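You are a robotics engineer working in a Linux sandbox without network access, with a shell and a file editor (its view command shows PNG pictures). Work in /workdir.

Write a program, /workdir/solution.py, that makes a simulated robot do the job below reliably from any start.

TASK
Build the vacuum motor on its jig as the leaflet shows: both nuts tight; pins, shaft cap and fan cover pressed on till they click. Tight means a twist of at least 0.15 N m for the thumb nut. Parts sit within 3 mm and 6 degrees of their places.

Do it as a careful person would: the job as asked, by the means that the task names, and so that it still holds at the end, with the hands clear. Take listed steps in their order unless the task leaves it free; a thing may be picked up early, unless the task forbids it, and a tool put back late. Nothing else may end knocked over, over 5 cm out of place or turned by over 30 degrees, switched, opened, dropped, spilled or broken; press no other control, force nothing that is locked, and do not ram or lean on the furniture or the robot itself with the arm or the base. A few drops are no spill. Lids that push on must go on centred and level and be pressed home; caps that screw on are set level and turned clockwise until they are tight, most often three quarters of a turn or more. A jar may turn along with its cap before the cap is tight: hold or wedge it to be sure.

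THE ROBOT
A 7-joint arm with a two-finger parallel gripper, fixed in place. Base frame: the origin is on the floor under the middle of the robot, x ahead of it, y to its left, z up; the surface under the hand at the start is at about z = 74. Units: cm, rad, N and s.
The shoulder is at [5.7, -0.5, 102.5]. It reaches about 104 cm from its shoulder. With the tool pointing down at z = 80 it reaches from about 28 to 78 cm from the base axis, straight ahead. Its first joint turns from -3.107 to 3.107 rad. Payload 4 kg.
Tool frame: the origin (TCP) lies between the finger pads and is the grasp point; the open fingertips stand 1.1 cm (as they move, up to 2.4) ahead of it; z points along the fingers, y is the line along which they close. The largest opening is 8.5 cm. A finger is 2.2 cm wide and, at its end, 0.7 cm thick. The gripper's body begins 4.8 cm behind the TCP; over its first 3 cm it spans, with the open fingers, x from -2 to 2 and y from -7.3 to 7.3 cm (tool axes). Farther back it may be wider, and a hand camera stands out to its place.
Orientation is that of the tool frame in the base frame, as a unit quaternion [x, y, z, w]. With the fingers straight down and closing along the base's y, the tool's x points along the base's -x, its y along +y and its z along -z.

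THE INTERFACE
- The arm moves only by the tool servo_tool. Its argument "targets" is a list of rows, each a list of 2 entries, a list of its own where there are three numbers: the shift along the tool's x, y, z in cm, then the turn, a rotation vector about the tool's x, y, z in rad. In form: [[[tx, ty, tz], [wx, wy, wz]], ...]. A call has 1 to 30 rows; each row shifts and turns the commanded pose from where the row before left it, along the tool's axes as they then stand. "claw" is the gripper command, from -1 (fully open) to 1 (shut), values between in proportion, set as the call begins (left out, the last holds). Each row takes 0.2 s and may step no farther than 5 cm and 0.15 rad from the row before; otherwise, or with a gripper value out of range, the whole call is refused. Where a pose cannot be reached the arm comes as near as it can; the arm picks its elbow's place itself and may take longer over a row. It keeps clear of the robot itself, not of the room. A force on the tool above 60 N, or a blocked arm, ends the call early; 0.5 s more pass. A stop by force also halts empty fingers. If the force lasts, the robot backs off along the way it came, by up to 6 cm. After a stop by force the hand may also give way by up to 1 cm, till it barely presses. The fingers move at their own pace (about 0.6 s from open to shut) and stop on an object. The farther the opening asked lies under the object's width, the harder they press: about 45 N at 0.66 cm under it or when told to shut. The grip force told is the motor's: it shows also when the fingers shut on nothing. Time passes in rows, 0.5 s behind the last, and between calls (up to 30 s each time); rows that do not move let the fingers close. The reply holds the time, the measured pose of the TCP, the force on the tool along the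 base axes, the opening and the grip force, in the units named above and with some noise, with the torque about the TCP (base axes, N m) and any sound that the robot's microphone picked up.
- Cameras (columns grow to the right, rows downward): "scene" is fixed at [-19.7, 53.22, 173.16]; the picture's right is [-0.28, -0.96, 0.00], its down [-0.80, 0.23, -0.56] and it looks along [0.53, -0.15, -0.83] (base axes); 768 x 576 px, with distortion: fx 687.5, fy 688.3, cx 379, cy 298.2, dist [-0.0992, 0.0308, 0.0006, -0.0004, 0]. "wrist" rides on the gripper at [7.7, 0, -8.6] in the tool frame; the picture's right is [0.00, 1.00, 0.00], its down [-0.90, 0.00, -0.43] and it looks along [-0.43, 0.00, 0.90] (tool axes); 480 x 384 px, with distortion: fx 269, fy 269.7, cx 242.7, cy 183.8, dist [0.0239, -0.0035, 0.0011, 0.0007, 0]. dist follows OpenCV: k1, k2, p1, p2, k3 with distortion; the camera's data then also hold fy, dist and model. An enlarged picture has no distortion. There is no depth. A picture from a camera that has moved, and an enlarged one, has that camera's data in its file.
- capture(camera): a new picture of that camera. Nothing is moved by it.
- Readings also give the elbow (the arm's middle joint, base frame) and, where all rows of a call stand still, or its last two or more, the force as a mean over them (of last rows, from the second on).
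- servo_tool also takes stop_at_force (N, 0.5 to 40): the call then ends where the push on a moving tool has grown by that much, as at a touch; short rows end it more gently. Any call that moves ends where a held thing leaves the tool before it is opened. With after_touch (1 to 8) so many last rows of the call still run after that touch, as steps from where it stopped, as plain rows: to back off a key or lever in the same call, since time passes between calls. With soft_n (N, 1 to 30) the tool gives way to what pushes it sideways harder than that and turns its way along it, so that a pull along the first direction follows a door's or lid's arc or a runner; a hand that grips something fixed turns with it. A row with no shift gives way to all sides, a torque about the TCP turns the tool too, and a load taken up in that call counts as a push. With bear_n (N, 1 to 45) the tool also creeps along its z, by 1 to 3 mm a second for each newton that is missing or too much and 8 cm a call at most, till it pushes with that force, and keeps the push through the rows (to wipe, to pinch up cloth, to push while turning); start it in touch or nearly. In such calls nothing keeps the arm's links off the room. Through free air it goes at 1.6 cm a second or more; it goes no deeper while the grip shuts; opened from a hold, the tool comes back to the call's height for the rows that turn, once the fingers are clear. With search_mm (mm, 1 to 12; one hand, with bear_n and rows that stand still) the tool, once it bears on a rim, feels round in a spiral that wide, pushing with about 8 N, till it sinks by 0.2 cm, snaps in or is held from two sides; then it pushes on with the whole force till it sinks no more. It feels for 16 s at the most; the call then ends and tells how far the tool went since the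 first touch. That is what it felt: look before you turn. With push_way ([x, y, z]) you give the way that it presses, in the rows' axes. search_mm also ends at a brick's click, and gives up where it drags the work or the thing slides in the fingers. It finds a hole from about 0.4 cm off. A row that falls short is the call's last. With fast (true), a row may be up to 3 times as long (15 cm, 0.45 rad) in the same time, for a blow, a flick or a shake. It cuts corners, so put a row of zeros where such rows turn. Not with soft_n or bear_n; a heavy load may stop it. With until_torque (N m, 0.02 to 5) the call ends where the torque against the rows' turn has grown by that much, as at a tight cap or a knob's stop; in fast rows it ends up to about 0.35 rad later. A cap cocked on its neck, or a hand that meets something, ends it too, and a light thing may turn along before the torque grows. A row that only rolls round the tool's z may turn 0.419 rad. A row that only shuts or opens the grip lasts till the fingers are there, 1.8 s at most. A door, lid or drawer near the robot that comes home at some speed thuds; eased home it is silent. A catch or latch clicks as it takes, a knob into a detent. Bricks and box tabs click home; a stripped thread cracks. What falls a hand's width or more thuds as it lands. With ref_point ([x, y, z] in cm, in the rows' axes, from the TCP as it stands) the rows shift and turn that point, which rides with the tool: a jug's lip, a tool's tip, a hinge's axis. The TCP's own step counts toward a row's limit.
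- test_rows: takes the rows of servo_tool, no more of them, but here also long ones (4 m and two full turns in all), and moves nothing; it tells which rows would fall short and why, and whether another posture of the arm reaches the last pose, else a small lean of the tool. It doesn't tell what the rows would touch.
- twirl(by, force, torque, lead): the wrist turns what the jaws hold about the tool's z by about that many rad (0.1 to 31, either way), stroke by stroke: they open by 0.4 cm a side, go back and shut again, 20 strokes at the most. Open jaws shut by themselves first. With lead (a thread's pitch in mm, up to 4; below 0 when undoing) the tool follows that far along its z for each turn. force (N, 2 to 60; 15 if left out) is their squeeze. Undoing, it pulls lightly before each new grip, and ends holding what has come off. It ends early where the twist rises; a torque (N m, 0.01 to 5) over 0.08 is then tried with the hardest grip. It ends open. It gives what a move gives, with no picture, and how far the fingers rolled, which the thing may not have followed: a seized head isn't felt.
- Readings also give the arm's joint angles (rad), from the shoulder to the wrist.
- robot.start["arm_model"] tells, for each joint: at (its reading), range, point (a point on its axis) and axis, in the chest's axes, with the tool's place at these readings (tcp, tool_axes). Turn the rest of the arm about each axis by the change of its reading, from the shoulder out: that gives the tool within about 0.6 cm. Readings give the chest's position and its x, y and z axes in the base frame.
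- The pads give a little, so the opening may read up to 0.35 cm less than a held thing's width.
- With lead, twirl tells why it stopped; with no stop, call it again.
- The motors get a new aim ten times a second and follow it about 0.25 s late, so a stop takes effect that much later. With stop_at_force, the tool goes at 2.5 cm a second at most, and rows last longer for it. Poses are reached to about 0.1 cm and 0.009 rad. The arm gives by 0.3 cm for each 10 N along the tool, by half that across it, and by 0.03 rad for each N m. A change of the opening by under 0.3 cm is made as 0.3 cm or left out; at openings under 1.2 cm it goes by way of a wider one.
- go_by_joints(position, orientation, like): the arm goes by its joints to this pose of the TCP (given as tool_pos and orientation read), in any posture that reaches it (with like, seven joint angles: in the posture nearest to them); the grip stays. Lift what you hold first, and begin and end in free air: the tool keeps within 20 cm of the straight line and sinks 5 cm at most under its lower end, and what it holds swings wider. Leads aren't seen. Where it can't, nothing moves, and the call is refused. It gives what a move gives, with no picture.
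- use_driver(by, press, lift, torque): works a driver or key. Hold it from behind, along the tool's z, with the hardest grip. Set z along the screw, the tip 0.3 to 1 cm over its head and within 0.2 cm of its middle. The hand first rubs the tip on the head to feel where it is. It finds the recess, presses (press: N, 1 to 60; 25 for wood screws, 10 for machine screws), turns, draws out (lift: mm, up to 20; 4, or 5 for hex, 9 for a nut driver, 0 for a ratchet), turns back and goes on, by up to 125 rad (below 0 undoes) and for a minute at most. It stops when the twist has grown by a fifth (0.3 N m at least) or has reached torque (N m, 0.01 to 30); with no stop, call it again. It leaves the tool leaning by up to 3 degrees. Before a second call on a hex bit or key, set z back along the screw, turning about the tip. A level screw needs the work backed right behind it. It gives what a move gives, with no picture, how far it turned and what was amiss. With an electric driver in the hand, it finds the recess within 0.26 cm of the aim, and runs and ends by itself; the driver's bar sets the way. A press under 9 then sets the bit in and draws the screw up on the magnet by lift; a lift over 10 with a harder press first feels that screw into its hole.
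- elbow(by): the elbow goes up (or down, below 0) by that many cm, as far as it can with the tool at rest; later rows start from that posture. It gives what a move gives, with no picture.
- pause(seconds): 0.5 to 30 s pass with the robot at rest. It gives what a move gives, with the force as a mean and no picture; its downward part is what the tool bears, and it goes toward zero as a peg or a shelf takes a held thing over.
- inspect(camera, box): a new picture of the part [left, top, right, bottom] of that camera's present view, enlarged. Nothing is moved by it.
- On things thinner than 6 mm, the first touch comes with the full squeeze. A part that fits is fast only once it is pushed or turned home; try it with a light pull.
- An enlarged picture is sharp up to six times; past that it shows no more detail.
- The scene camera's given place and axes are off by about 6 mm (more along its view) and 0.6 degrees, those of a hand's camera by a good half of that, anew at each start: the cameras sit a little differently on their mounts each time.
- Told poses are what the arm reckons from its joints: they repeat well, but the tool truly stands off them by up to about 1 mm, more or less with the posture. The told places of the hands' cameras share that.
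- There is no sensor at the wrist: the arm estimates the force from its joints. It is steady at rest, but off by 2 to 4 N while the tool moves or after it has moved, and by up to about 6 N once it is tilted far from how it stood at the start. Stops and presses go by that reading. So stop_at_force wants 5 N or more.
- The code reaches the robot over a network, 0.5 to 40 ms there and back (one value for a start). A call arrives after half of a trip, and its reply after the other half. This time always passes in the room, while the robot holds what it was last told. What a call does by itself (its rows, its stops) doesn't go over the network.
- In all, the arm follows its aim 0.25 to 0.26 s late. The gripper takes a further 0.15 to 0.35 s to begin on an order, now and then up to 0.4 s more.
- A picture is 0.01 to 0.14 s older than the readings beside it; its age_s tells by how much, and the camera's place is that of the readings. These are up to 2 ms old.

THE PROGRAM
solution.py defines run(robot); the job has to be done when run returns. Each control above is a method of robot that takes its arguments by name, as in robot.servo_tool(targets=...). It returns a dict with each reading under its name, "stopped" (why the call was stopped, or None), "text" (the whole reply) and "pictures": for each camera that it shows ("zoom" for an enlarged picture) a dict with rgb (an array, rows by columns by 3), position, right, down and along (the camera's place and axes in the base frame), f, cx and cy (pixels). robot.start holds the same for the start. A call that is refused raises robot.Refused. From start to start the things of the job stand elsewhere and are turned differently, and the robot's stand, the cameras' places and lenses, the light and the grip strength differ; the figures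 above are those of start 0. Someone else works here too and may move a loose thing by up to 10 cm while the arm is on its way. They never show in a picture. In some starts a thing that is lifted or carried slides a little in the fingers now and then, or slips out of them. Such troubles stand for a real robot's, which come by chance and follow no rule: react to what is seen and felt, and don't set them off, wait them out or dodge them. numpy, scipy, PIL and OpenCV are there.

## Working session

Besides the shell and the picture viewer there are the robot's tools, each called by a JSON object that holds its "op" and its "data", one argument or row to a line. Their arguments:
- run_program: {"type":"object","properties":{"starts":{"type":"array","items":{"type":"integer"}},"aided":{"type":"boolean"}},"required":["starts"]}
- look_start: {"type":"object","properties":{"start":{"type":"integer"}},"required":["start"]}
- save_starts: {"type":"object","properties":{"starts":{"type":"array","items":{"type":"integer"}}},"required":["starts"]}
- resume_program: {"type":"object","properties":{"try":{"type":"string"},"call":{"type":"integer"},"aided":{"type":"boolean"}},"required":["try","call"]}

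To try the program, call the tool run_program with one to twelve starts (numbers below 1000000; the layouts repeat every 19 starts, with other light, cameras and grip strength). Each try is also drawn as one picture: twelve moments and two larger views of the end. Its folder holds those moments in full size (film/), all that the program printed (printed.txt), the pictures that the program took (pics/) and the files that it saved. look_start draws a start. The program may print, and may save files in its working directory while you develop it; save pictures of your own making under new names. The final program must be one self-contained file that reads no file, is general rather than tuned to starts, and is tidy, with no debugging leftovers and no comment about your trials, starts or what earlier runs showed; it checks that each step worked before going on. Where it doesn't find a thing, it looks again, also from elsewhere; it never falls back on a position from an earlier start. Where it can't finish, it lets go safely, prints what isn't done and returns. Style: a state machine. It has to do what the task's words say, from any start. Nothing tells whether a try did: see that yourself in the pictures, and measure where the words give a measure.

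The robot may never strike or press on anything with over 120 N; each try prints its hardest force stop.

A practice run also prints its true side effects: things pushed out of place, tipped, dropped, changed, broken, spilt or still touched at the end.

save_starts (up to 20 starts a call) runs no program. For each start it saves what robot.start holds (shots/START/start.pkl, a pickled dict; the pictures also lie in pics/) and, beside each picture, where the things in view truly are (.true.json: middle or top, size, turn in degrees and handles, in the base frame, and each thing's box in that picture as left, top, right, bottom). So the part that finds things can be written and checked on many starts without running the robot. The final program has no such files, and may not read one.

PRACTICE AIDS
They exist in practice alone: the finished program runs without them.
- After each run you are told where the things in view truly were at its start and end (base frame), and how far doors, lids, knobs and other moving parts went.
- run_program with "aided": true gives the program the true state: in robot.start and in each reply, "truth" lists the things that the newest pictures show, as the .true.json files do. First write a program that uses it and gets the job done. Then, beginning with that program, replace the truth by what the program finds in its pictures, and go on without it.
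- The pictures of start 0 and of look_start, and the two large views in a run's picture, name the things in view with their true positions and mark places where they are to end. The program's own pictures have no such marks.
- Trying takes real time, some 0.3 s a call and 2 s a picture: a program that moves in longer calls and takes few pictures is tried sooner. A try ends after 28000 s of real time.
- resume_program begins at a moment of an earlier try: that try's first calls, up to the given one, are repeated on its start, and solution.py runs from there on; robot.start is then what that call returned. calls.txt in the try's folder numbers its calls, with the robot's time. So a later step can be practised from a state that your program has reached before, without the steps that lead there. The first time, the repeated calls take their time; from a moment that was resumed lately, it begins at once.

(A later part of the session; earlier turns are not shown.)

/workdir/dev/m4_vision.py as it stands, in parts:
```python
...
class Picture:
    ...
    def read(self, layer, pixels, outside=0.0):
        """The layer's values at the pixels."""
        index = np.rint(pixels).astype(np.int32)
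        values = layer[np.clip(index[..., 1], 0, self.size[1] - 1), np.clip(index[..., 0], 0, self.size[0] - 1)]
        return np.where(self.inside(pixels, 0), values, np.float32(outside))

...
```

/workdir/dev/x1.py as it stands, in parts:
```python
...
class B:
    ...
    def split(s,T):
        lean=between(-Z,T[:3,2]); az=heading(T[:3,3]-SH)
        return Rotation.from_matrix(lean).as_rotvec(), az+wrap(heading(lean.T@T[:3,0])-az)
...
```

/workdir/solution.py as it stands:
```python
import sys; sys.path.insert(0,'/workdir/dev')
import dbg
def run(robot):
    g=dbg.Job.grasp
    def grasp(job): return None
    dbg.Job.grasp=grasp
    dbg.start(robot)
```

```bash
cd /workdir; cat dev/ma_build.py; cat dev/ed.py; cat dev/use.sh; cat dev/build.py
```

```text
from m9_plan import *


# ---------------------------------------------------------------- the skills

ON_TABLE = np.array([0.4, 0.4, 0.04, 0.0, 0.0, 0.16])
ON_JIG = np.array([0.07, 0.07, 0.04, 0.0, 0.0, 0.01])
IN_PLACE = np.array([0.15, 0.15, 0.3, 0.04, 0.04, 0.03])
ASKEW = np.array([1.0, 1.0, 0.8, 0.15, 0.15, 0.15])
JUST_TAKEN = np.array([0.1, 0.06, 0.015, 0.0, 0.004, 0.01])
IN_HAND = np.array([0.06, 0.03, 0.015, 0.0, 0.02, 0.01])
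SLID = np.array([0.5, 0.05, 0.5, 0.03, 0.25, 0.12])
PRESS_FACES = {BEARING: (0.8, 1.3), PIN: (2.59, 0.0), CAP: (2.0, 0.0), COVER: (4.3, 4.9), SEAL: (0.95, 4.8)}
LOOKALIKES = {BRACKET: turns_of(0.0, np.pi / 6)[1:6], CAP: [shift(z=2.0) @ INVERTED],
              PIN: [shift(z=4.09) @ INVERTED]}
HARDEST_PRESS = 52.0
NUT_LEAD, NUT_TORQUE, NUT_WAIST = 0.8, 0.25, 1.2


class Ruined(Trouble):
    """The work is no longer on its jig."""


class Worker:
    """Looks at, takes, puts in and fastens one part."""

    def __init__(self, arm, bench):
        self.arm, self.bench = arm, bench
        self.grip = self.tracing = self.pressed_across = None

    def locate(self, thing):
        """Looks at a loose part from close by, and if need be from another side; tells whether it is there."""
        bench, pictures, tumbled = self.bench, [], thing in self.bench.tumbled
        outlooks = sorted(bench.outlooks(thing), key=lambda look: look[0] + 1.5 * angle_between(look[1], Z))
        aside = [look for look in outlooks if angle_between(look[1], outlooks[0][1]) > (0.5 if tumbled else 0.35)]
        for _, _, tool in outlooks[:1] + aside[:1]:
            bench.travel(tool)
            pictures.append(self.arm.picture_of(thing, 3.0 if tumbled else 1.5))
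            if not tumbled and self.recognise(thing, pictures[-1:]) > SEEN:
                return True
        return tumbled and self.make_out(thing, pictures)

    def recognise(self, thing, pictures):
        """Fits a part that lies as it was thought to, or as something that looks much like that. Gives how well the
        pictures bear it out."""
        others = self.bench.things(but=thing)
        place, borne = coloured_fit(thing, pictures, ON_TABLE, others)
        for change in LOOKALIKES.get(thing.kind, ()):
            other, better = coloured_fit(Thing(thing.kind, thing.pose @ change), pictures, ON_TABLE, others)
            place, borne = (other, better) if better > borne + 0.02 else (place, borne)
        if borne > SEEN:
            thing.pose = place
        return borne

    def make_out(self, thing, pictures):
        """Finds how a part lies that has fallen or toppled; tells whether it is there."""
        bench, borne = self.bench, self.recognise(thing, pictures)
        place, better = hunt(thing.kind, pictures, thing.middle, 2.0, bench.things(but=thing), bench.floor)
        if better > max(borne + 0.05, MADE_OUT):
            loose = Thing(thing.kind, place)
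            flat = Thing(thing.kind, at_rest(loose, bench.floor))
            near = np.abs(flat.skin - loose.skin).max() < 0.35
            thing.pose = flat.pose if near and self.recognise(flat, pictures) > SEEN else place
        elif borne <= SEEN:
            return False
        bench.tumbled.remove(thing)
        return True

    def take(self, thing, grasp):
        arm, bench, name = self.arm, self.bench, thing.kind.name
        arm.open_to(grasp.opening)
        bench.travel(raised(thing.pose @ grasp.tool, 4.0))
        place, borne = fit(thing, [arm.picture_of(thing)], ON_TABLE * 0.4, bench.things())
        if borne < SEEN:
            raise Trouble(f"the {name} doesn't show under the fingers")
        thing.pose, goal = place, place @ grasp.tool
        if arm.move(shift(z=1.5) @ goal, within=0.5, stop_at_force=15) or arm.move(goal, 0.15, 0.5, stop_at_force=12):
            raise Trouble(f"the fingers met something on their way to the {name}")
        arm.open_to(0.0)
        aside = (inverse(arm.pose) @ thing.pose @ grasp.tool)[1, 3]
        thing.pose, self.grip = pose(-aside * arm.pose[:3, 1]) @ thing.pose, grasp.grip
        if not -0.38 < arm.opening - grasp.grip.width < 0.28 + 0.1 * grasp.grip.width or not self.trace(thing):
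            arm.open_to(grasp.opening)
            raise Trouble(f"the fingers did not get the {name}")
        arm.held, arm.held_width = thing, grasp.grip.width

    def lift(self):
        """Lifts the held part clear of what it lay on or stood in."""
        thing, others = self.arm.held, self.bench.things(but=self.arm.held)
        clear = (z for z in (3, 5, 8, 11, 14) if gap_between(Thing(thing.kind, shift(z=z) @ thing.pose), others, 1) > 0.3)
        self.arm.rise(next(clear, 3))

    def glance(self, thing):
        """A picture of the part in the fingers, the other things, the pads' pose, and that pose turned to the ray
        from the camera, along which the picture tells least."""
        picture, pads = self.arm.picture_of(thing, 1.2), self.arm.pose @ shift(z=tip_of(self.grip.width) - 0.6)
        ray = carry(inverse(pads), picture.eye[:3, 3])
        return picture, self.bench.things(but=thing), pads, pads @ spin(Y, np.arctan2(-ray[0], -ray[2]))

    def trace(self, thing):
        """Measures how the fingers have taken the part, and keeps how it looks there; tells whether it shows."""
        picture, others, _, along_ray = self.glance(thing)
        place, borne = fit(thing, [picture], ON_TABLE / 2, others)
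        if borne > max(fit(thing, [picture], JUST_TAKEN, others, along_ray)[1] + 0.15, 0.5):
            thing.pose = place
        thing.pose, borne = fit(thing, [picture], JUST_TAKEN + self.grip.play, others, along_ray)
        self.tracing = traced(thing, picture, others) if borne > SEEN else None
        return borne > SEEN

    def look_in_hand(self, thing):
        """Measures how the part sits in the fingers, going by how it looked when it was taken. Gives how well the
        picture bears that out, and whether the part has slid."""
        (picture, others, pads, along_ray), before = self.glance(thing), thing.pose
        near = fit(Thing(self.tracing, before), [picture], IN_HAND + self.grip.play, others, along_ray)
        far = fit(Thing(self.tracing, before), [picture], SLID + self.grip.play, others, pads)
        thing.pose, borne = far if far[1] > max(near[1] + 0.12, 0.45) else near
        change = step_of(inverse(pads) @ thing.pose @ inverse(before) @ pads)
        return borne, np.linalg.norm(change[:3]) > 0.3 or np.linalg.norm(change[3:]) > 0.1

    def sight(self, things, pictures):
        """The small motion that brings things which stand together in line with the pictures, and how well those bear
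        it out."""
        others = [other for other in self.bench.things() if other not in things]
        motion, borne = fit(Thing(Assembly(things), np.eye(4)), pictures, ON_JIG, others)
        return motion if borne > SEEN else np.eye(4), borne

    def tool_for(self, target, goal, height):
        """The tool's pose that has the held part that far from its goal."""
        return goal @ pose(target.way * height) @ inverse(self.arm.held.pose) @ self.arm.pose

    def hover(self, target, goal):
        """The tool's pose that has the held part short of its goal, and so far that nothing hides it from the camera."""
        arm, others = self.arm, self.bench.things(but=self.arm.held)
        points = carry(inverse(arm.pose) @ arm.held.pose, self.tracing.edges[:, :3])
        near, *farther = (self.tool_for(target, goal, target.entry + more) for more in (2, 4, 6, 8, 11))
        tools = [near] + [tool for tool in farther if np.isfinite(awkwardness(tool))
                          and clearance(tool, arm.opening, others, self.bench.floor) > 0.3]
        return max(tools, key=lambda tool: min(in_sight(carry(tool, points), (tool @ arm.mount)[:3, 3], others).mean(), 0.9))

    def insert(self, target, goal):
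        """Takes the held part in, feeling round for the way if it sticks; tells whether it may be let go."""
        arm, way = self.arm, goal[:3, :3] @ target.way
        depth = target.entry - target.release
        end = target.release - 0.22 * (depth < 0.3) if target.release else -0.4
        finished_later = target.step and target.step.finish in ("press", "screw")
        enough = target.caught if finished_later else target.release + min(0.3, depth / 4)

        def height():
            return offsets(arm.held.pose, goal, target.way)[0]

        for above, pace in ((1.1, 0.6), (0.4, 0.4)):
            if height() > target.entry + above:
                arm.move(self.tool_for(target, goal, target.entry + above), pace=pace, stop_at_force=15)
        arm.run(straight_path(arm.aim, self.tool_for(target, goal, end), 0.3), stop_at_force=10)
        if not target.entry:
            return height() < 0.45
        for search in ({},) if depth < 0.5 else ({}, {"search_mm": 3}, {"search_mm": 5}):
            for _ in range(3):
                before = height()
                if before > enough:
                    arm.bear(-way, 12, 0.4 if search else 1.0, **search)
                if height() > before - 0.15:
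                    break
                if height() > enough:
                    arm.feel(way * (end - height()), 10, 0.3)
        return height() < max(enough, target.caught) and offsets(arm.held.pose, goal, target.way)[1] < 0.8

    def let_go(self, grasp):
        """Opens the fingers a little, and farther for as long as they still press, and draws them back."""
        arm = self.arm
        arm.open_to(max(grasp.let_go, arm.opening + 0.4))
        for _ in range(4):
            if arm.reply["grip_force"] > 5:
                arm.open_to(arm.opening + 0.6)
        arm.move(raised(arm.aim, 4.0), within=1.0, pace=1.5)

    def shed(self, grasp):
        """After a slip: where the fingers still have the part by some end, sets it down."""
        arm = self.arm
        arm.open_to(0.0)
        if arm.opening > 0.25:
            arm.feel(-Z * (arm.pose[2, 3] - self.bench.floor - 2.5), 8)
            arm.open_to(grasp.opening)

    def screw(self, goal):
        """Takes the nut that stands on its rod afresh from straight above and runs it down; tells whether it is
        tight, so that a second try turns it no farther."""
        arm = self.arm
        arm.open_to(self.grip.width + 0.9)
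        point = goal[:3, 3] + Z * (NUT_WAIST + tip_of(self.grip.width))

        def set_tips(above):
            tool = pose(point + Z * above, between(arm.aim[:3, 2], -Z) @ arm.aim[:3, :3])
            arm.move(tool, 0.12 + above, 0.4, stop_at_force=12)
            return apart(arm.pose, tool) < 0.5 and not arm.fell_short

        set_tips(1.0)
        for _ in range(7):
            if not set_tips(0.0):
                break
            reply = arm.note(arm.robot.twirl(by=31.0, lead=NUT_LEAD, torque=NUT_TORQUE))
            if "torque" in (reply["stopped"] or "") and reply["fingers rolled"] < 0.5:
                return True
            if arm.opening < self.grip.width / 2:
                break
        return False

    def pressing_pose(self, thing, goal, again):
        """The tool's pose with the fingertips on the seated part: clear of other things, with one finger on the side
        that stands high, and if it is pressed again, across the way they stood before."""
        bench, (face, opening) = self.bench, PRESS_FACES[thing.kind]
        point, others = carry(goal, Z * face), bench.things(but=thing)

        def merit(tool):
            room = min(clearance(shift(z=z) @ tool, opening, others, bench.floor, 0.5) for z in (0.3, 2, 5))
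            same = abs(tool[:3, 1] @ self.pressed_across) if again else 0.0
            return room - 0.3 * awkwardness(tool) + 3 * abs(tool[:3, 1] @ thing.pose[:3, 2]) - 0.15 * same

        tool = max((pose(point + Z * tip_of(opening), hand_axes(heading(point - SHOULDER) + yaw))
                    for yaw in np.linspace(-2.4, 2.4, 49)), key=merit)
        self.pressed_across = tool[:3, 1]
        return tool, opening

    def press(self, thing, goal, clicks, again):
        """Presses the part down with the fingertips, harder and harder, till it clicks or sits and sinks no more;
        tells whether it did."""
        arm, heard, (tool, opening) = self.arm, self.arm.clicks, self.pressing_pose(thing, goal, again)
        over = max(thing.pose[2, 3] - goal[2, 3], 0) + 0.7
        arm.open_to(opening)
        self.bench.travel(shift(z=over + 4) @ tool)
        arm.move(shift(z=over + 0.7) @ tool, stop_at_force=10)
        arm.move(shift(z=over) @ tool, pace=0.4, stop_at_force=10)
        arm.feel(-Z * (over + 0.4), 8, 0.3)
        heights, pushed = [np.inf, np.inf], np.zeros(3)
        for _ in range(18 + int(over / 0.3)):
            off, force = arm.pose[:3, 3] - tool[:3, 3], np.array(arm.reply["wrist_force"])
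            heights.append(off[2])
            seated = not clicks and heights[-1] < 0.22 and heights[-3] - heights[-1] < 0.06
            if seated or arm.clicks > heard or force[2] > HARDEST_PRESS:
                break
            way = (0.015 * force - 0.5 * off) * [1, 1, 0] - 0.3 * Z
            if arm.creep(way)["stopped"]:
                pushed = np.zeros(3)
                break
            pushed = pushed + way
        arm.creep(0.6 * Z - pushed, 0.5)
        if thing.kind is not BEARING:
            arm.open_to(opening + 0.6)
        arm.rise(3.0 + over)
        return seated or arm.clicks > heard

    def examine(self, thing, goal, target, base):
        """Looks at a part that was put on base, from two sides. Gives the motion that brings base in line with the
        pictures, and the part's pose in them; None for that where it doesn't show near its goal."""
        bench, pictures = self.bench, []
        outlooks = bench.outlooks(thing)
        pairs = [(a[0] + b[0] - 1.5 * min(angle_between(a[1], b[1]), 0.75), a[2], b[2]) for a in outlooks for b in outlooks]
        for tool in sorted(min(pairs, key=lambda pair: pair[0])[1:], key=lambda tool: apart(tool, self.arm.pose)):
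            bench.travel(tool)
            pictures.append(self.arm.picture_of(thing, max(4.5 - thing.kind.radius, 1.0)))
        (motion, shown), others = self.sight(base, pictures), bench.things(but=thing)
        guesses = [Thing(thing.kind, motion @ goal @ pose(target.way * height))
                   for height in np.linspace(0, target.entry, 2 + int(target.entry))]
        fits = [coloured_fit(guess, pictures, IN_PLACE, others) for guess in guesses]
        if max(borne for _, borne in fits) < 0.5:
            fits += [coloured_fit(Thing(thing.kind, fit(guess, pictures, ASKEW, others)[0]), pictures, IN_PLACE, others)
                     for guess in guesses]
        place, borne = max(fits, key=lambda pair: pair[1] * (offsets(pair[0], motion @ goal, target.way)[0] > -0.5))
        if borne <= SEEN and shown < 0.12:
            raise Ruined(f"neither the {thing.kind.name} shows nor what it was put on")
        return motion, place if borne > SEEN else None
def edit(f,*pairs):
    p='/workdir/dev/'+f+'.py'; s=open(p).read()
    for a,b in zip(pairs[::2],pairs[1::2]):
        assert s.count(a)==1,(f,s.count(a),a[:70]); s=s.replace(a,b)
    open(p,'w').write(s)
def cut(f,a,b,new):
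    p='/workdir/dev/'+f+'.py'; s=open(p).read(); assert s.count(a)==1,(f,s.count(a),a); i=s.index(a); j=s.index(b,i+1) if b else len(s)
    open(p,'w').write(s[:i]+new+s[j:])
#!/bin/bash
# use.sh "args to dbg.start"
cat > /workdir/solution.py <<EOT
import sys; sys.path.insert(0,'/workdir/dev')
import dbg
def run(robot): dbg.start(robot${1:+,$1})
EOT
import re,sys
MODS='m1_geometry m2_shapes m3_parts m4_vision m5_finder m6_hand m7_arm m8_bench m9_plan ma_build mb_job'.split()
parts=[re.sub(r'^from m\w+ import \*\n+','',open('/workdir/dev/%s.py'%m).read()).rstrip()+'\n' for m in MODS]
open(sys.argv[1] if len(sys.argv)>1 else '/workdir/solution.py','w').write('\n\n'.join(parts))
```

```bash
cd /workdir; cat runs/047_start104/printed.txt | head -40; ls runs/048_start104 runs/048_start104/fits | head -60; cat dev/m4_vision.py
```

```text
end frame: the end frame doesn't go in
end frame: the end frame doesn't go in
end frame: the end frame doesn't go in
end frame: the end frame doesn't go in
end frame: the end frame doesn't go in
end frame: the end frame doesn't go in
end frame: the end frame sits askew
Not done: end frame, lower bearing, stator, rotor, first brush holder, second brush holder, first lock pin, second lock pin, fan bracket, upper bearing, first thumb nut, second thumb nut, spacer, impeller, collar, shaft cap, fan cover, inlet seal
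runs/048_start104:
calls.txt
film
film.png
fits
log.txt
pics
printed.txt
solution.py
states

runs/048_start104/fits:
f0048_001.pkl
f0048_002.pkl
find0046.pkl
from m3_parts import *


# ---------------------------------------------------------------- pictures and how a shape is fitted to them

def ramp(value, low, high):
    return np.clip((value - low) / (high - low), 0.0, 1.0)


def eye_of(data):
    axes = Rotation.from_matrix(np.column_stack([data["right"], data["down"], data["along"]])).as_matrix()
    return pose(data["position"], axes)


class Picture:
    """An undistorted picture with the pose of its camera (x right, y down, z along the view).

    hand is the gripper as it stood at that moment, for it may hide things.
    """

    def __init__(self, data, eye, hand=None):
        self.rgb, self.f = data["rgb"], data["f"]
        self.centre = np.array([data["cx"], data["cy"]])
        self.size = np.array(self.rgb.shape[1::-1])
        self.eye, self.hand = eye, hand
        self.tone = cv2.GaussianBlur(np.log(self.rgb.astype(np.float32) + 25), (0, 0), 0.8)
        self.grains = {}

    def project(self, points):
        seen = (points - self.eye[:3, 3]) @ self.eye[:3, :3]
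        return self.centre + self.f * seen[..., :2] / np.maximum(seen[..., 2:], 0.5)

    def inside(self, pixels, margin=2):
        near = np.abs(pixels - (self.size - 1) / 2) <= (self.size - 1) / 2 - margin
        return near[..., 0] & near[..., 1]

    def scale(self, point):
        """Pixels to the cm at that point."""
        return self.f / max((point - self.eye[:3, 3]) @ self.eye[:3, 2], 0.5)

    def read(self, layer, pixels, outside=0.0):
        """The layer's values at the pixels."""
        index = np.rint(pixels).astype(np.int32)
        values = layer[np.clip(index[..., 1], 0, self.size[1] - 1), np.clip(index[..., 0], 0, self.size[0] - 1)]
        return np.where(self.inside(pixels, 0), values, np.float32(outside))

    def normals(self, points, directions):
        along = self.project(points + 0.01 * directions) - self.project(points)
        along /= np.maximum(np.linalg.norm(along, axis=-1, keepdims=True), 1e-9)
        return along[..., ::-1] * [1, -1]

    def grain(self, blur):
        """Edges as complex numbers: the size tells how clear one is, the angle is twice that of its normal."""
        blur = 1.5 ** round(np.log(max(blur, 0.7)) / np.log(1.5))
        if blur not in self.grains:
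            self.grains = dict(list(self.grains.items())[-2:])
            tone = cv2.GaussianBlur(self.tone, (0, 0), blur)
            slope = (cv2.Sobel(tone, -1, 1, 0) + 1j * cv2.Sobel(tone, -1, 0, 1)) * (np.hypot(blur, 1.0) / 8)
            field = (slope ** 2).sum(2)
            self.grains[blur] = (field / (np.abs(field) + 0.09 ** 2)).astype(np.complex64)
        return self.grains[blur]

    def agreement(self, pixels, normals, blur):
        """How well edges with these normals lie at the pixels, from -1 to 1."""
        return (self.read(self.grain(blur), pixels) * (normals[..., 0] - 1j * normals[..., 1]) ** 2).real

    @cached_property
    def colours(self):
        """How much each pixel is of each named colour, from 0 to 1."""
        red, green, blue = np.moveaxis(np.log(cv2.GaussianBlur(self.rgb.astype(np.float32), (0, 0), 0.8) + 10), 2, 0)
        warm, cold, light = red - green, blue - green, np.maximum(np.maximum(red, green), blue)
        shades = {"mat": ramp(-warm, 0.14, 0.28) * ramp(-cold, 0.0, 0.1),
                  "red": ramp(warm, 0.25, 0.5) * ramp(warm + 2 * cold, -0.2, 0.2),
                  "blue": ramp(cold, 0.15, 0.35) * ramp(-warm, 0.15, 0.35),
                  "dark": ramp(np.percentile(light, 70) - light, 0.5, 1.1)}
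        shades["warm"] = ramp(warm - cold, 0.25, 0.6) * (1 - shades["red"])
        shades["dim"] = 1 - np.max([shades[name] for name in ("mat", "red", "blue", "warm")], axis=0)
        shades["pale"] = shades["dim"] * (1 - shades["dark"])
        shades["hole"] = np.maximum(shades["mat"], shades["dark"])
        return {name: shade.astype(np.float16) for name, shade in shades.items()}

    def edge_offsets(self, pixels, normals, reach):
        """How far along each normal the likeliest edge lies within reach (pixels), and how clear it is (0 to 1)."""
        count = int(np.ceil(reach)) + 2
        steps = np.arange(-count, count + 1.0)
        spots = pixels[:, None] + steps[:, None] * normals[:, None]
        side = normals[:, None, ::-1] * [1, -1]
        profile = sum(cv2.remap(self.tone, (spots + k * side).astype(np.float32), None, cv2.INTER_LINEAR,
                                borderMode=cv2.BORDER_REPLICATE) for k in (-1.5, 0.0, 1.5)) / 3
        slope = np.linalg.norm(profile[:, 2:] - profile[:, :-2], axis=2) / 2
        before, here, after = slope[:, :-2], slope[:, 1:-1], slope[:, 2:]
        clear = np.where((here >= before) & (here > after), here ** 2 / (here ** 2 + 0.045 ** 2), 0.0)
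        best = np.argmax(clear * here ** 0.3 * np.exp(-(steps[2:-2] / reach) ** 2), axis=1)
        pick = np.arange(len(pixels)), best
        fine = 0.5 * (before[pick] - after[pick]) / np.minimum(before[pick] - 2 * here[pick] + after[pick], -1e-9)
        return steps[2:-2][best] + np.clip(fine, -0.5, 0.5), clear[pick]


def in_sight(points, eye, things):
    """Which points none of the things hides from eye."""
    way = eye - points
    length = np.linalg.norm(way, axis=1)[:, None]
    steps = np.cumsum(np.clip(0.03 * 1.2 ** np.arange(64), 0.0, np.linspace(0.25, 0.5, 64))) + 0.09
    rays = points[:, None] + (np.minimum(steps, length - 4.0) / length)[..., None] * way[:, None]
    hidden = np.zeros(rays.shape[:2], bool)
    for thing in things:
        near = np.linalg.norm(rays - thing.middle, axis=2) < thing.kind.radius
        if near.any():
            hidden[near] |= thing.distance(rays[near]) < -0.035
    return ~hidden.any(1)


def shown_edges(thing, picture, others=()):
    """The edge samples of the thing, in its own frame, that the picture should show."""
    eye = picture.eye[:3, 3]
    edges = thing.kind.outline(carry(inverse(thing.pose), eye))
    rays = edges[:, :3] - carry(inverse(thing.pose), eye)
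    edges = edges[np.abs((rays * edges[:, 3:]).sum(1)) < 0.97 * np.linalg.norm(rays, axis=1)]
    edges = edges[picture.inside(picture.project(carry(thing.pose, edges[:, :3])), 3)]
    screens = [thing] + [other for other in list(others) + [picture.hand] if other not in (None, thing)]
    return edges[in_sight(carry(thing.pose, edges[:, :3]), eye, screens)]


def misfits(picture, place, edges, reach):
    """For edge samples at that place: the points, how far the picture's edges lie off them (cm), how that changes
    as a point moves, and how clear the edges are. reach is in cm."""
    points = carry(place, edges[:, :3])
    if not len(points):
        return points, np.zeros(0), points, np.zeros(0)
    pixels, normals = picture.project(points), picture.normals(points, edges[:, 3:] @ place[:3, :3].T)
    scale = picture.scale(points.mean(0))
    offsets, clear = picture.edge_offsets(pixels, normals, np.clip(reach * scale, 1.5, 30))
    depth = (points - picture.eye[:3, 3]) @ picture.eye[:3, 2]
    slopes = np.column_stack([picture.f * normals, -((pixels - picture.centre) * normals).sum(1)])
    slopes = slopes @ picture.eye[:3, :3].T / (depth[:, None] * scale)
    return points, offsets / scale, slopes, clear * picture.inside(pixels)


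def trust(picture, point, offsets, clear, reach):
    """Weights for misfits, which fall off as they grow beyond what reach allows."""
    return clear / (1 + (offsets / max(reach / 2.5, 0.7 / picture.scale(point))) ** 2) ** 2


def seek(thing, views, spread, about):
    """The step, drawn within the spread, that lays the thing's edges best on those of the pictures."""
    dice, best, width = np.random.default_rng(0), np.zeros(6), np.array(spread, float)
    size = max(np.max(width[:3]), np.max(width[3:]) * thing.kind.radius * 0.6)
    while size > 0.08:
        steps = np.vstack([best, best + dice.normal(size=(700, 6)) * width])
        scores = -0.006 * ((steps / spread) ** 2).sum(1)
        turns = Rotation.from_rotvec(steps[:, 3:]).as_matrix()
        for picture, edges in views:
            edges = edges[::1 + len(edges) // 120]
            points = carry(thing.pose, edges[:, :3])
            moved = np.einsum("kij,nj->kni", turns, carry(inverse(about), points)) + steps[:, None, :3]
            normals = picture.normals(points, edges[:, 3:] @ thing.pose[:3, :3].T)
            blur = min(0.2 * size, 0.15 * thing.kind.radius) * picture.scale(thing.middle)
            scores += picture.agreement(picture.project(carry(about, moved)), normals, blur).mean(1) / len(views)
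        best, width, size = steps[np.argmax(scores)], width * 0.45, size * 0.45
    return best


def fit(thing, pictures, spread, others=(), about=None):
    """Fits the thing to the pictures. Gives its pose and the share of its edges that the pictures bear out.

    spread tells how far it may be off: shifts along and turns round the axes of the pose about, which is the
    thing's middle with the base's axes unless it is given.
    """
    spread = np.maximum(spread, 1e-4)
    about = pose(thing.middle) if about is None else about

    def views_at(place):
        views = [(picture, shown_edges(Thing(thing.kind, place), picture, screens)) for picture in pictures]
        return [view for view in views if len(view[1]) >= 12]

    def place_of(step):
        return about @ nudge(step) @ inverse(about) @ thing.pose

    screens = [other for other in others if other is not thing]
    views = views_at(thing.pose)
    if not views:
        return thing.pose, 0.0
    step = seek(thing, views, spread, about)
    views = views_at(place_of(step))
    for reach in (0.2, 0.15, 0.12, 0.09, 0.07, 0.06):
        matrix, pull = np.diag(spread ** -2.0), -step / spread ** 2
        for picture, edges in views:
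            points, offsets, slopes, clear = misfits(picture, place_of(step), edges, reach)
            slopes = slopes @ about[:3, :3]
            rows = np.hstack([slopes, np.cross(carry(inverse(about), points) - step[:3], slopes)])
            noise = 0.05 + 1.0 / picture.scale(thing.middle)
            weighted = rows.T * trust(picture, thing.middle, offsets, clear, reach) / noise ** 2
            matrix, pull = matrix + weighted @ rows, pull + weighted @ offsets
        step = step + np.linalg.solve(matrix, pull)
    return place_of(step), support(place_of(step), views)


def support(place, views):
    """The share of the edges in the views that lie on clear edges of the pictures."""
    shares = []
    for picture, edges in views:
        points = carry(place, edges[:, :3])
        normals = picture.normals(points, edges[:, 3:] @ place[:3, :3].T)
        shares.append(picture.agreement(picture.project(points), normals, 0.025 * picture.scale(points.mean(0))))
    shares = np.concatenate(shares + [[0.0]])
    return float(shares.sum() / max(len(shares), 40))


def traced(thing, picture, others):
    """The thing's kind with its edges moved onto those that the picture shows."""
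    kind, edges = copy(thing.kind), shown_edges(thing, picture, others)
    points, offsets, slopes, clear = misfits(picture, thing.pose, edges, 0.06)
    edges[:, :3] = carry(inverse(thing.pose), points + slopes * (offsets / (slopes ** 2).sum(1))[:, None])
    kind.edges, kind.barrels, kind.underside = edges[clear > 0.4], [], []
    return kind


def fit_mount(thing, pictures, others, pivot):
    """Fits a level thing together with how the camera leans about the pivot, a point in the camera's axes.
    Gives the thing's pose and that lean."""
    eyes, step = [picture.eye for picture in pictures], np.zeros(8)
    spread = np.array([2.0, 2.0, 1.0, 0.002, 0.002, 0.1, 0.005, 0.005])
    about, place = pose(thing.middle), thing.pose
    for slack, reach in ((0.5, 0.1), (0.1, 0.1), (0.0, 0.1), (0.0, 0.08), (0.0, 0.06), (0.0, 0.06)):
        matrix, pull = np.diag(spread ** -2.0), -step / spread ** 2
        for picture in pictures:
            seen = Thing(thing.kind, place)
            if slack:
                seen.pose, _ = fit(seen, [picture], slack * np.array([1, 1, 0.5, 0.02, 0.02, 0.06]), others=())
            edges = shown_edges(seen, picture, [other for other in others if other is not thing])
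            points, offsets, slopes, clear = misfits(picture, seen.pose, edges, reach)
            weights = trust(picture, thing.middle, offsets, clear, reach) / 0.06 ** 2
            offsets = offsets + (slopes * (points - carry(place, edges[:, :3]))).sum(1)
            leaning = np.cross(slopes @ picture.eye[:3, :3], carry(inverse(picture.eye), points) - pivot)
            rows = np.hstack([slopes, np.cross(points - about[:3, 3], slopes), leaning[:, :2]])
            matrix, pull = matrix + rows.T * weights @ rows, pull + rows.T * weights @ offsets
        step = step + np.linalg.solve(matrix, pull)
        place = about @ nudge(step[:6]) @ inverse(about) @ thing.pose
        lean = pose(pivot, turn([*step[6:], 0.0])) @ pose(-pivot)
        for picture, eye in zip(pictures, eyes):
            picture.eye = eye @ lean
    return place, lean
```

```bash
cd /workdir; cat dev/dbg.py; cat dev/dry.py; cat dev/sm.py
```

```text
"""development hooks: logging, pickling, drawing"""
import sys,os,time,pickle,copyreg,json
sys.path.insert(0,'/workdir/dev')
import m3_parts as P3, m4_vision as V, m6_hand as H
from m8_bench import *
np.set_printoptions(suppress=True,precision=3,linewidth=200)
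KINDS={k.name:k for k in vars(P3).values() if isinstance(k,Kind)}
def _kind(n,o=None): return KINDS[n] if o is None else hand_kind(o)
def _red(k):
    if k.name=='hand': return _kind,('hand',round(float(2*(k.solids[1].middle[1]-k.solids[1].half[1])),1))
    if k is not KINDS[k.name]: return _trace,(k.name,k.edges)
    return _kind,(k.name,)
def _trace(n,e):
    k=Kind.__new__(Kind); k.__dict__.update(KINDS[n].__dict__); k.edges=e; k.barrels=[]; k.underside=[]; return k
Kind.__copy__=lambda k:_trace(k.name,k.edges)
copyreg.pickle(Kind,_red)
def _pic(d,eye,hand): return Picture(d,eye,hand)
copyreg.pickle(Picture,lambda p:(_pic,({'rgb':p.rgb,'f':p.f,'cx':p.centre[0],'cy':p.centre[1]},p.eye,p.hand)))
def log(*a):
    with open('log.txt','a') as f: print(*a,file=f)
def overlay(p,things,others=(),gamma=.8,col=(255,0,255)):
    im=np.ascontiguousarray((255*(p.rgb[...,::-1]/255.)**gamma).astype(np.uint8))
    for t in things:
        E=shown_edges(t,p,others)
        for u in p.project(carry(t.pose,E[:,:3])): cv2.circle(im,(int(round(u[0]*8)),int(round(u[1]*8))),8,col,-1,cv2.LINE_AA,3)
    return im
def pstr(T): return '%s yaw %.1f tilt %.1f'%(T[:3,3].round(3),np.degrees(heading(T[:3,0])),np.degrees(angle_between(T[:3,2],Z)))
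NAMES={FRAME:'end frame',STATOR:'wound stator',ROTOR:'wound rotor',BRACKET:'fan bracket',SPACER:'shaft spacer',IMPELLER:'fan impeller',COLLAR:'flanged collar',SEAL:'inlet seal',BEARING:'motor bearing',HOLDER:'brush holder',CAP:'shaft cap',COVER:'fan cover',PIN:'lock pin',NUT:'thumb nut'}
class Spy:
    """logs every call"""
    def __init__(s,robot,n=0): s.r=robot; s.n=n; s.start=robot.start; s.Refused=robot.Refused
    def __getattr__(s,name):
        f=getattr(s.r,name)
        def g(**k):
            try: r=f(**k)
            except Exception as e:
                log('#%d+'%s.n,name,'REFUSED',e,{a:np.round(b,2).tolist() for a,b in k.items() if a!='targets'}); raise
            s.n+=1
            if name not in('inspect','capture'):
                o={a:(np.round(b,2).tolist() if not isinstance(b,(bool,str)) else b) for a,b in k.items() if a not in('targets','orientation','position')}
                known=('stopped','text','time','tool_pos','orientation','wrist_force','wrist_torque','opening','grip_force','joint angles','elbow','pictures','truth','stops so far','mean force','chest position','chest axes',"joints allow a turn about the tool's z of")
                if 'tool_pos' in r:
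                    log('#%d'%s.n,name[:5],len(k.get('targets',[])),o or '','t',r['time'],r['tool_pos'],'F',r['wrist_force'],'o',r['opening'],'q',np.round(r['joint angles'],1).tolist() if r['stopped'] or name[0]=='g' else '',r['stopped'] or '',{a:b for a,b in r.items() if a not in known} or '')
                else: log('#%d'%s.n,name,r['text'])
                if name=='twirl' or 'bear_n' in k: log('   TEXT',' / '.join(l for l in r['text'].split('\n') if not l.startswith(('time','tool_pos','orientation','joint','elbow','chest','opening'))))
            return r
        return g
import ma_build as MA, m8_bench as MB, mb_job as MJ, gzip, traceback
from mb_job import *
Assembly.name='work'
def _step(n): return [s for s in STEPS if s.name==n][0]
copyreg.pickle(Step,lambda s:(_step,(s.name,)))
def _grip(n,k): return GRIPS[KINDS[n]][k]
copyreg.pickle(Grip,lambda g:(_grip,[(k.name,v.index(g)) for k,v in GRIPS.items() if g in v][0]))
def _jpic(j,f,c,eye,hand): return Picture({'rgb':cv2.imdecode(j,1),'f':f,'cx':c[0],'cy':c[1]},eye,hand)
copyreg.pickle(Picture,lambda p:(_jpic,(cv2.imencode('.jpg',p.rgb,[1,96,cv2.IMWRITE_JPEG_SAMPLING_FACTOR,cv2.IMWRITE_JPEG_SAMPLING_FACTOR_444])[1],p.f,p.centre,p.eye,p.hand)))
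_fit=V.fit; SHOT=[0]; SPY=[None]; JOB=[None]
def spyfit(thing,pictures,spread,others=(),about=None,f=None):
    r=f(thing,pictures,spread,others) if f else _fit(thing,pictures,spread,others,about); SHOT[0]+=1; n='f%04d_%03d'%(SPY[0].n if SPY[0] else 0,SHOT[0]%1000)
    ab=pose(thing.middle) if about is None else about; who=sys._getframe(2 if f else 1).f_code.co_name
    log('FIT',n,who,thing.kind.name,'step',step_of(inverse(ab)@r[0]@inverse(thing.pose)@ab),'borne %.2f'%r[1],pstr(r[0]))
    os.makedirs('fits',exist_ok=True)
    pickle.dump((thing,pictures,spread,others,about,r),open('fits/%s.pkl'%n,'wb'))
    return r
def save(job,name):
    arm=job.arm; r=arm.robot; arm.robot=job.robot=None; lens=arm.lens; arm.lens=dict(lens,rgb=np.zeros((384,480,0),np.uint8)); rep=arm.reply; arm.reply={k:v for k,v in rep.items() if k!='pictures'}
    os.makedirs('states',exist_ok=True)
    pickle.dump((job,r.n,name),gzip.open('states/%04d_%s.pkl'%(r.n,name),'wb',1)); arm.robot=job.robot=r; arm.lens=lens; arm.reply=rep
def load(f):
    r=pickle.load(gzip.open(f,'rb')); r[0].bench.__dict__.setdefault('tumbled',set());r[0].__dict__.setdefault("searches",0); return r
STATES='survey choose locate search plan grasp carry insert release check press accept recover retrace put_down give_up'.split()
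def hook():
    MA.fit=spyfit; MA.coloured_fit=lambda *a:spyfit(*a,f=coloured_fit)
    def wrap_state(name):
        f=getattr(Job,name)
        def g(job):
            t=time.process_time()
            log('STATE',name,'#%d'%job.robot.n,'[%s]'%(job.todo[0].name if job.todo else ''),job.part and job.part.kind.name,str(job.trouble) if name=='recover' else '')
            if name not in('survey','locate','accept','release'): save(job,name)
            r=f(job); m=job.move
            if name=='plan' and r==job.grasp:
                T=m.thing.pose@m.grasp.tool; G=m.goal@m.grasp.tool
                log('PLAN',m.thing.kind.name,'->',m.target.step.name if m.target.step else 'socket' if m.target.entry else 'mat','cost %.2f'%m.cost,'w %.2f'%m.grasp.grip.width,'tilts %.0f %.0f'%tuple(np.degrees(np.arccos(-A[2,2].clip(-1,1))) for A in (T,G)),m.thing.middle.round(1),m.goal[:3,3].round(1),'cpu %.1f'%(time.process_time()-t))
            if name=='survey':
                b=job.bench; log('SURVEY jig',pstr(b.jig.pose),'err',step_of(job.arm.mount_error),'missing',[k.name for k in b.missing],'way',[p.kind.name for p in job.in_the_way],'leaf',b.leaflet and pstr(b.leaflet.pose),'cpu %.1f'%(time.process_time()-t))
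            if name=='check' and job.part in job.bench.loose: log('CHECK',m.target.step.name if m.target.step else 'stand','h %.2f aside %.2f tilt %.3f'%offsets(job.part.pose,m.goal,m.target.way),r.__name__)
            if name=='insert': log('INSERTED h %.2f aside %.2f tilt %.3f'%offsets(job.part.pose,m.sighted@m.goal,m.target.way))
            return r
        g.__name__=name; setattr(Job,name,g)
    for n in STATES: wrap_state(n)
    fm=Bench.find_missing
    def find_missing(b,pictures,*a,**k):
        os.makedirs('fits',exist_ok=True); pickle.dump((pictures,b.things(),b.missing,b.floor),open('fits/find%04d.pkl'%SPY[0].n,'wb')); old=list(b.loose); t=time.process_time()
        fm(b,pictures,*a,**k); log('FOUND',[(t.kind.name,t.middle.round(1).tolist(),round(t.pose[2,2],1)) for t in b.loose if t not in old][:4],'missing',[k.name for k in b.missing],'cpu %.1f'%(time.process_time()-t))
    Bench.find_missing=find_missing
    def spyhunt(kind,pictures,point,reach,others,floor):
        t=time.process_time(); r=hunt(kind,pictures,point,reach,others,floor); SHOT[0]+=1; n='f%04d_%03d'%(SPY[0].n,SHOT[0]%1000)
        log('HUNT',n,kind.name,reach,'borne %.2f'%r[1],pstr(r[0]),'cpu %.0f'%(time.process_time()-t))
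        pickle.dump((Thing(kind,pose(point-kind.middle)),pictures,reach,others,None,r),open('fits/%s.pkl'%n,'wb')); return r
    MA.hunt=MB.hunt=spyhunt
    MJ.print=lambda *a:log('SAY',*a)
def inject(steps):
    """lets the part of each of these steps fall once, at the lift or on the way"""
    import random; dice=random.Random(os.getcwd()); steps=set(steps); run=Arm.run
    def faulty(arm,path,rest=1,**o):
        job=JOB[0]; k=18-len(job.todo); who=[f.name for f in traceback.extract_stack()]
        if arm.held and k in steps and arm.held.kind is job.todo[0].kind and ('lift' in who and dice.random()<.3 or 'travel' in who and len(path)>6):
            steps.remove(k); n=1 if 'lift' in who else dice.randrange(1,len(path)-2); w=arm.held_width; held=arm.held
            run(arm,path[:n],0)
            nxt=(path+path[-1:]*3)[n:n+3]; S=[step_of(inverse(a)@b) for a,b in zip([arm.aim]+nxt,nxt)]
            arm.robot.servo_tool(targets=[[s[:3].tolist(),s[3:].tolist()] for s in S],claw=float(np.clip(1-2*(w+1.2)/WIDEST,-1,1)))
            r=arm.robot.servo_tool(targets=[STILL],claw=1.0); log('SAY INJECTED drop of',held.kind.name,'at',r['tool_pos'])
            arm.note(r); return 'dropped'
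        return run(arm,path,rest,**o)
    Arm.run=faulty
def start(robot,resume=None,until=None,drops={}):
    hook()
    import re; m=re.search(r'start(\d+)',os.getcwd()); here=int(m.group(1)) if m else -1; log('CWD',os.getcwd())
    for k in drops if not m else ():
        try: os.close(os.open('/tmp/claim_%d'%k,os.O_CREAT|os.O_EXCL)); here=k; break
        except OSError: pass
    if here in drops: inject(drops[here])
    if resume:
        job,n,name=load(resume); job.robot=job.arm.robot=SPY[0]=Spy(robot,n)
    else:
        SPY[0]=Spy(robot); job=Job(SPY[0]); name='survey'
    JOB[0]=job
    if until:
        acc=Job.accept
        def accept(j):
            r=acc(j); return None if len(j.bench.built)>=until else r
        Job.accept=accept
    try: job.run(getattr(job,name))
    except Exception: log('CRASH',traceback.format_exc()); raise
"""kinematic dry run of the state machine on the old surveyed benches"""
from fake import *
import m9_plan, cProfile, pstats
class DryArm(Arm):
    def go(s,T):
        if s.held: s.held.pose=T@inverse(s.pose)@s.held.pose
        s.pose=s.aim=T; s.joints=joints_for(T); s.clicks+=1
        if slack(s.joints)<-.02: s.bad.append(round(slack(s.joints),2))
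    def run(s,path,rest=1,**k): s.go(path[-1]); s.rows+=len(path)
    def swing(s,goal,j): s.go(goal[-1]); s.swings+=1
    def open_to(s,o): s.held=None; s.opening=o if o else getattr(s,'w',0)
    def picture(s,*a,**k): return type('P',(),{'eye':s.pose@s.mount})
    def bear(s,*a,**k): pass
    def creep(s,way,pace=0): s.go(pose(way*.3)@s.pose); return {'stopped':None}
MA.fit=MA.coloured_fit=lambda thing,*a,**k:(thing.pose,.9)
MA.traced=lambda t,*a:t.kind
tk=Worker.take
def take(w,t,g): w.arm.w=g.grip.width; tk(w,t,g)
Worker.take=take; Worker.screw=lambda w,g:(setattr(w.arm,'held',None),True)[1]
def ex(w,thing,goal,target,base):
    o=w.bench.outlooks(thing); w.bench.travel(min(o,key=lambda l:l[0])[2]); return np.eye(4),goal
Worker.examine=ex
def dry(s,jiggle=0):
    R=FakeRobot(s); job=Job(R); arm=job.arm; arm.__class__=DryArm; arm.rows=arm.swings=0; arm.bad=[]
    b=pickle.load(open(f'/workdir/dev/benches/{s}.pkl','rb')); b.arm=arm; job.bench=job.worker.bench=b
    for a,v in (('merits',{}),('tumbled',set()),('ghosts',[]),('shunned',[]),('built',[])): setattr(b,a,v)
    b.floor=74.0; b.jig.pose[2,3]=74.0; b.stand.pose[2,3]=74.0
    for t in b.loose:
        low=t.skin[:,2].min(); z=min((74.0,75.5,75.0),key=lambda z:abs(z-low)); t.pose=shift(z=z-low)@t.pose
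    t0=time.process_time(); out=[]
    job.in_the_way=[p for p in b.loose if job.hinders(p)]; job.surveyed=True
    out.append('missing %s way %s'%([k.name for k in b.missing],[p.kind.name for p in job.in_the_way]))
    MJ.print=lambda x:(None if x.endswith('done') else out.append(x))
    pl=Job.plan
    def plan():
        t=time.process_time(); r=pl(job); m=job.move
        if r==job.grasp and (m.cost>1.8 and m.target.step or not m.target.step and m.thing.kind not in(CAP,PIN,ROTOR) or m.grasp.cost>1.0 or time.process_time()-t>25):
            T=m.thing.pose@m.grasp.tool; G=m.goal@m.grasp.tool
            out.append('%s->%s c%.1f g%.2f w%.1f/%.1f t%.0f/%.0f cpu%.0f'%(m.thing.kind.name,'work' if m.target.step else 'socket' if m.target.entry else 'mat',m.cost,m.grasp.cost,m.grasp.grip.width,m.grasp.opening,*[np.degrees(np.arccos(-A[2,2].clip(-1,1))) for A in (T,G)],time.process_time()-t))
        return r
    job.plan=plan
    job.search=lambda:out.append('SEARCH '+job.todo[0].name)
    job.run(job.choose)
    print(s,'cpu %.0f'%(time.process_time()-t0),'bad',arm.bad,' | '.join(out),flush=True)
if __name__=='__main__':
    if sys.argv[1]=='p':
        cProfile.run('dry(%s)'%sys.argv[2],'/tmp/prof'); pstats.Stats('/tmp/prof').sort_stats('cumtime').print_stats(32)
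    else:
        for s in map(int,sys.argv[1:]): dry(s)
"""sm.py NNN [start] [-v]: compact summary of runs"""
import sys,glob,re
v='-v' in sys.argv; a=[x for x in sys.argv[1:] if x!='-v']
for d in sorted(glob.glob('/workdir/runs/%s_start%s'%(a[0],a[1] if len(a)>1 else '*'))):
    try: L=open(d+'/log.txt').read().split('\n')
    except FileNotFoundError: print(d,'no log'); continue
    t=[re.search(r' t ([0-9.]+) ',l) for l in L if l.startswith('#')]; t=[x.group(1) for x in t if x]
    done=[l for l in L if l.startswith('SAY') and l.endswith(': done')]
    print('==',d.split('/')[-1],'done',len(done),'t',t[-1] if t else 0)
    call='0'
    for i,l in enumerate(L):
        if l.startswith('#'): call=l.split()[0]
        if l.startswith('CRASH'): print('\n'.join(L[i:i+30][-14:]))
        elif l.startswith('SAY') and not l.endswith(': done'): print(call,l[4:110])
        elif l.startswith('SURVEY'): print(re.sub(' +',' ',l[:330]) if v else re.sub(' +',' ',l[l.index('missing'):].split('leaf')[0]))
        elif l.startswith('HUNT'): print(re.sub(' +',' ',l))
        elif l.startswith('STATE search'): print(call,'search',l.split('[')[1])
        elif l.startswith('PLAN') and (v or '-> mat' in l and 'shaft cap' not in l): print(call,re.sub(' +',' ',l[5:]))
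        elif v and l.startswith(('CHECK','FOUND')): print(call,l[:200])
        elif l.startswith('#') and re.search('REFUSED|short|blocked|above|limit|thud|crack',l): print(re.sub(' +',' ',l[:12]+' '+l[l.find(' t '):])[:260])
```

```bash
cd /workdir; python - <<'E'
import glob,re,collections
D=collections.defaultdict(list)
for f in glob.glob('runs/0[34][0-9]_start*/log.txt'):
    n=int(f[5:8])
    if n<38: continue
    L=open(f).read().split('\n'); prev=None
    cur=[]
    for l in L:
        m=re.match(r'FIT \S+ recognise (.*?) step .* borne (\S+)',l)
        if m: cur.append((m.group(1),float(m.group(2))))
        elif cur:
            D[cur[0][0]].append(max(b for _,b in cur)); cur=[]
for k,v in D.items():
    v=sorted(v); print(k,len(v),[round(x,2) for x in v[:12]],'median',v[len(v)//2])
E
cat dev/m3_parts.py | sed -n 1,80p
```

```text
collar 32 [0.0, 0.0, 0.0, 0.0, 0.0, 0.05, 0.08, 0.08, 0.08, 0.11, 0.13, 0.14] median 0.75
rotor 30 [0.17, 0.26, 0.42, 0.43, 0.43, 0.44, 0.45, 0.45, 0.46, 0.46, 0.47, 0.47] median 0.48
end frame 20 [0.25, 0.63, 0.64, 0.66, 0.66, 0.66, 0.67, 0.67, 0.67, 0.68, 0.68, 0.68] median 0.68
bearing 46 [0.0, 0.0, 0.07, 0.44, 0.71, 0.71, 0.77, 0.79, 0.8, 0.8, 0.8, 0.8] median 0.83
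stator 30 [0.04, 0.06, 0.25, 0.26, 0.26, 0.27, 0.27, 0.58, 0.6, 0.62, 0.63, 0.63] median 0.65
brush holder 63 [0.0, 0.0, 0.0, 0.0, 0.0, 0.0, 0.14, 0.48, 0.55, 0.86, 0.86, 0.86] median 0.9
lock pin 61 [-0.0, 0.0, 0.0, 0.06, 0.36, 0.61, 0.62, 0.7, 0.73, 0.73, 0.74, 0.74] median 0.77
fan bracket 22 [0.02, 0.04, 0.84, 0.86, 0.86, 0.86, 0.88, 0.88, 0.88, 0.89, 0.89, 0.89] median 0.89
thumb nut 46 [0.28, 0.3, 0.41, 0.53, 0.53, 0.61, 0.78, 0.78, 0.78, 0.79, 0.8, 0.8] median 0.82
spacer 22 [0.0, 0.0, 0.67, 0.69, 0.85, 0.87, 0.88, 0.88, 0.89, 0.89, 0.89, 0.9] median 0.9
impeller 16 [0.76, 0.77, 0.77, 0.77, 0.77, 0.77, 0.78, 0.78, 0.78, 0.79, 0.79, 0.79] median 0.78
shaft cap 38 [0.62, 0.65, 0.66, 0.67, 0.68, 0.68, 0.68, 0.68, 0.69, 0.69, 0.69, 0.69] median 0.72
fan cover 25 [0.01, 0.03, 0.39, 0.6, 0.69, 0.71, 0.76, 0.77, 0.78, 0.78, 0.78, 0.79] median 0.79
inlet seal 14 [0.76, 0.77, 0.78, 0.78, 0.78, 0.79, 0.79, 0.79, 0.8, 0.8, 0.8, 0.81] median 0.79
from m2_shapes import *


# ---------------------------------------------------------------- the things on the bench

UPRIGHT, LEANING, LYING, INVERTED = (spin(Y, np.radians(tilt)) for tilt in (0, 60, 90, 180))
EITHER_WAY_UP = 1.7


class Kind:
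    """A thing's shape, with its origin on its axis at its foot as the leaflet shows it.

    solids: what it is made of. paint: colour patches on it. edges: what a picture shows of it.
    barrels: its cylinders whose straight outlines show. period: the turn about z after which it looks the same
    (0 for a round thing). rests: the ways in which it may lie, the usual one first. most_tilt: how far from upright
    it is looked for after a fall. underside: more edges, which count once it has toppled.
    """

    def __init__(self, name, solids, edges, paint=(), barrels=(), period=0.0, rests=(UPRIGHT,), most_tilt=np.pi,
                 underside=()):
        self.name, self.solids, self.paint, self.period = name, list(solids), list(paint), period
        self.edges, self.most_tilt, self.underside = np.vstack(edges), most_tilt, list(underside)
        self.barrels = [self.solids[k] for k in barrels]
        self.skin = np.vstack([solid.skin() for solid in self.solids])
        self.middle = (self.skin.min(0) + self.skin.max(0)) / 2
        self.radius = np.linalg.norm(self.skin - self.middle, axis=1).max()
        self.height = self.skin[:, 2].max()
        self.rests = [self.settled(rest) for rest in rests]

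    def settled(self, rest):
        """The rest's pose over a floor at z = 0, with the thing's middle above the origin."""
        x, y, _ = carry(rest, self.middle)
        return shift(-x, -y, -carry(rest, self.skin)[:, 2].min()) @ rest

    def rests_as(self, attitude):
        return any(abs(rest[2, 2] - attitude[2, 2]) < 0.01 for rest in self.rests)

    def outline(self, eye):
        underside = self.underside if unit(eye - self.middle)[2] < 0.3 else []
        return np.vstack([self.edges] + underside + [flanks(barrel, eye) for barrel in self.barrels])


class Thing:
    """One thing of a kind, where it was last seen or put."""

    def __init__(self, kind, place):
        self.kind, self.pose = kind, place

    @property
    def middle(self):
        return carry(self.pose, self.kind.middle)

    @property
    def skin(self):
        return carry(self.pose, self.kind.skin)

    def distance(self, points):
        return distance_to(self.kind.solids, carry(inverse(self.pose), points))


class Assembly:
    """Things that move as one, taken as a kind whose own frame is the base frame."""

    def __init__(self, things):
        self.solids = list(things)
        self.skin = np.vstack([thing.skin for thing in things])
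        self.middle = (self.skin.min(0) + self.skin.max(0)) / 2
        self.radius = np.linalg.norm(self.skin - self.middle, axis=1).max()

    def outline(self, eye):
        return np.vstack([placed(thing.pose, thing.kind.outline(carry(inverse(thing.pose), eye)))
                          for thing in self.solids])


def hole(radius, z, at=(0.0, 0.0)):
    return Round(radius, z - 0.1, z + 0.01, "dark", at=at)


PLATE_TOP = 1.5
JIG_PIN = np.array([3.1, -2.9])
```

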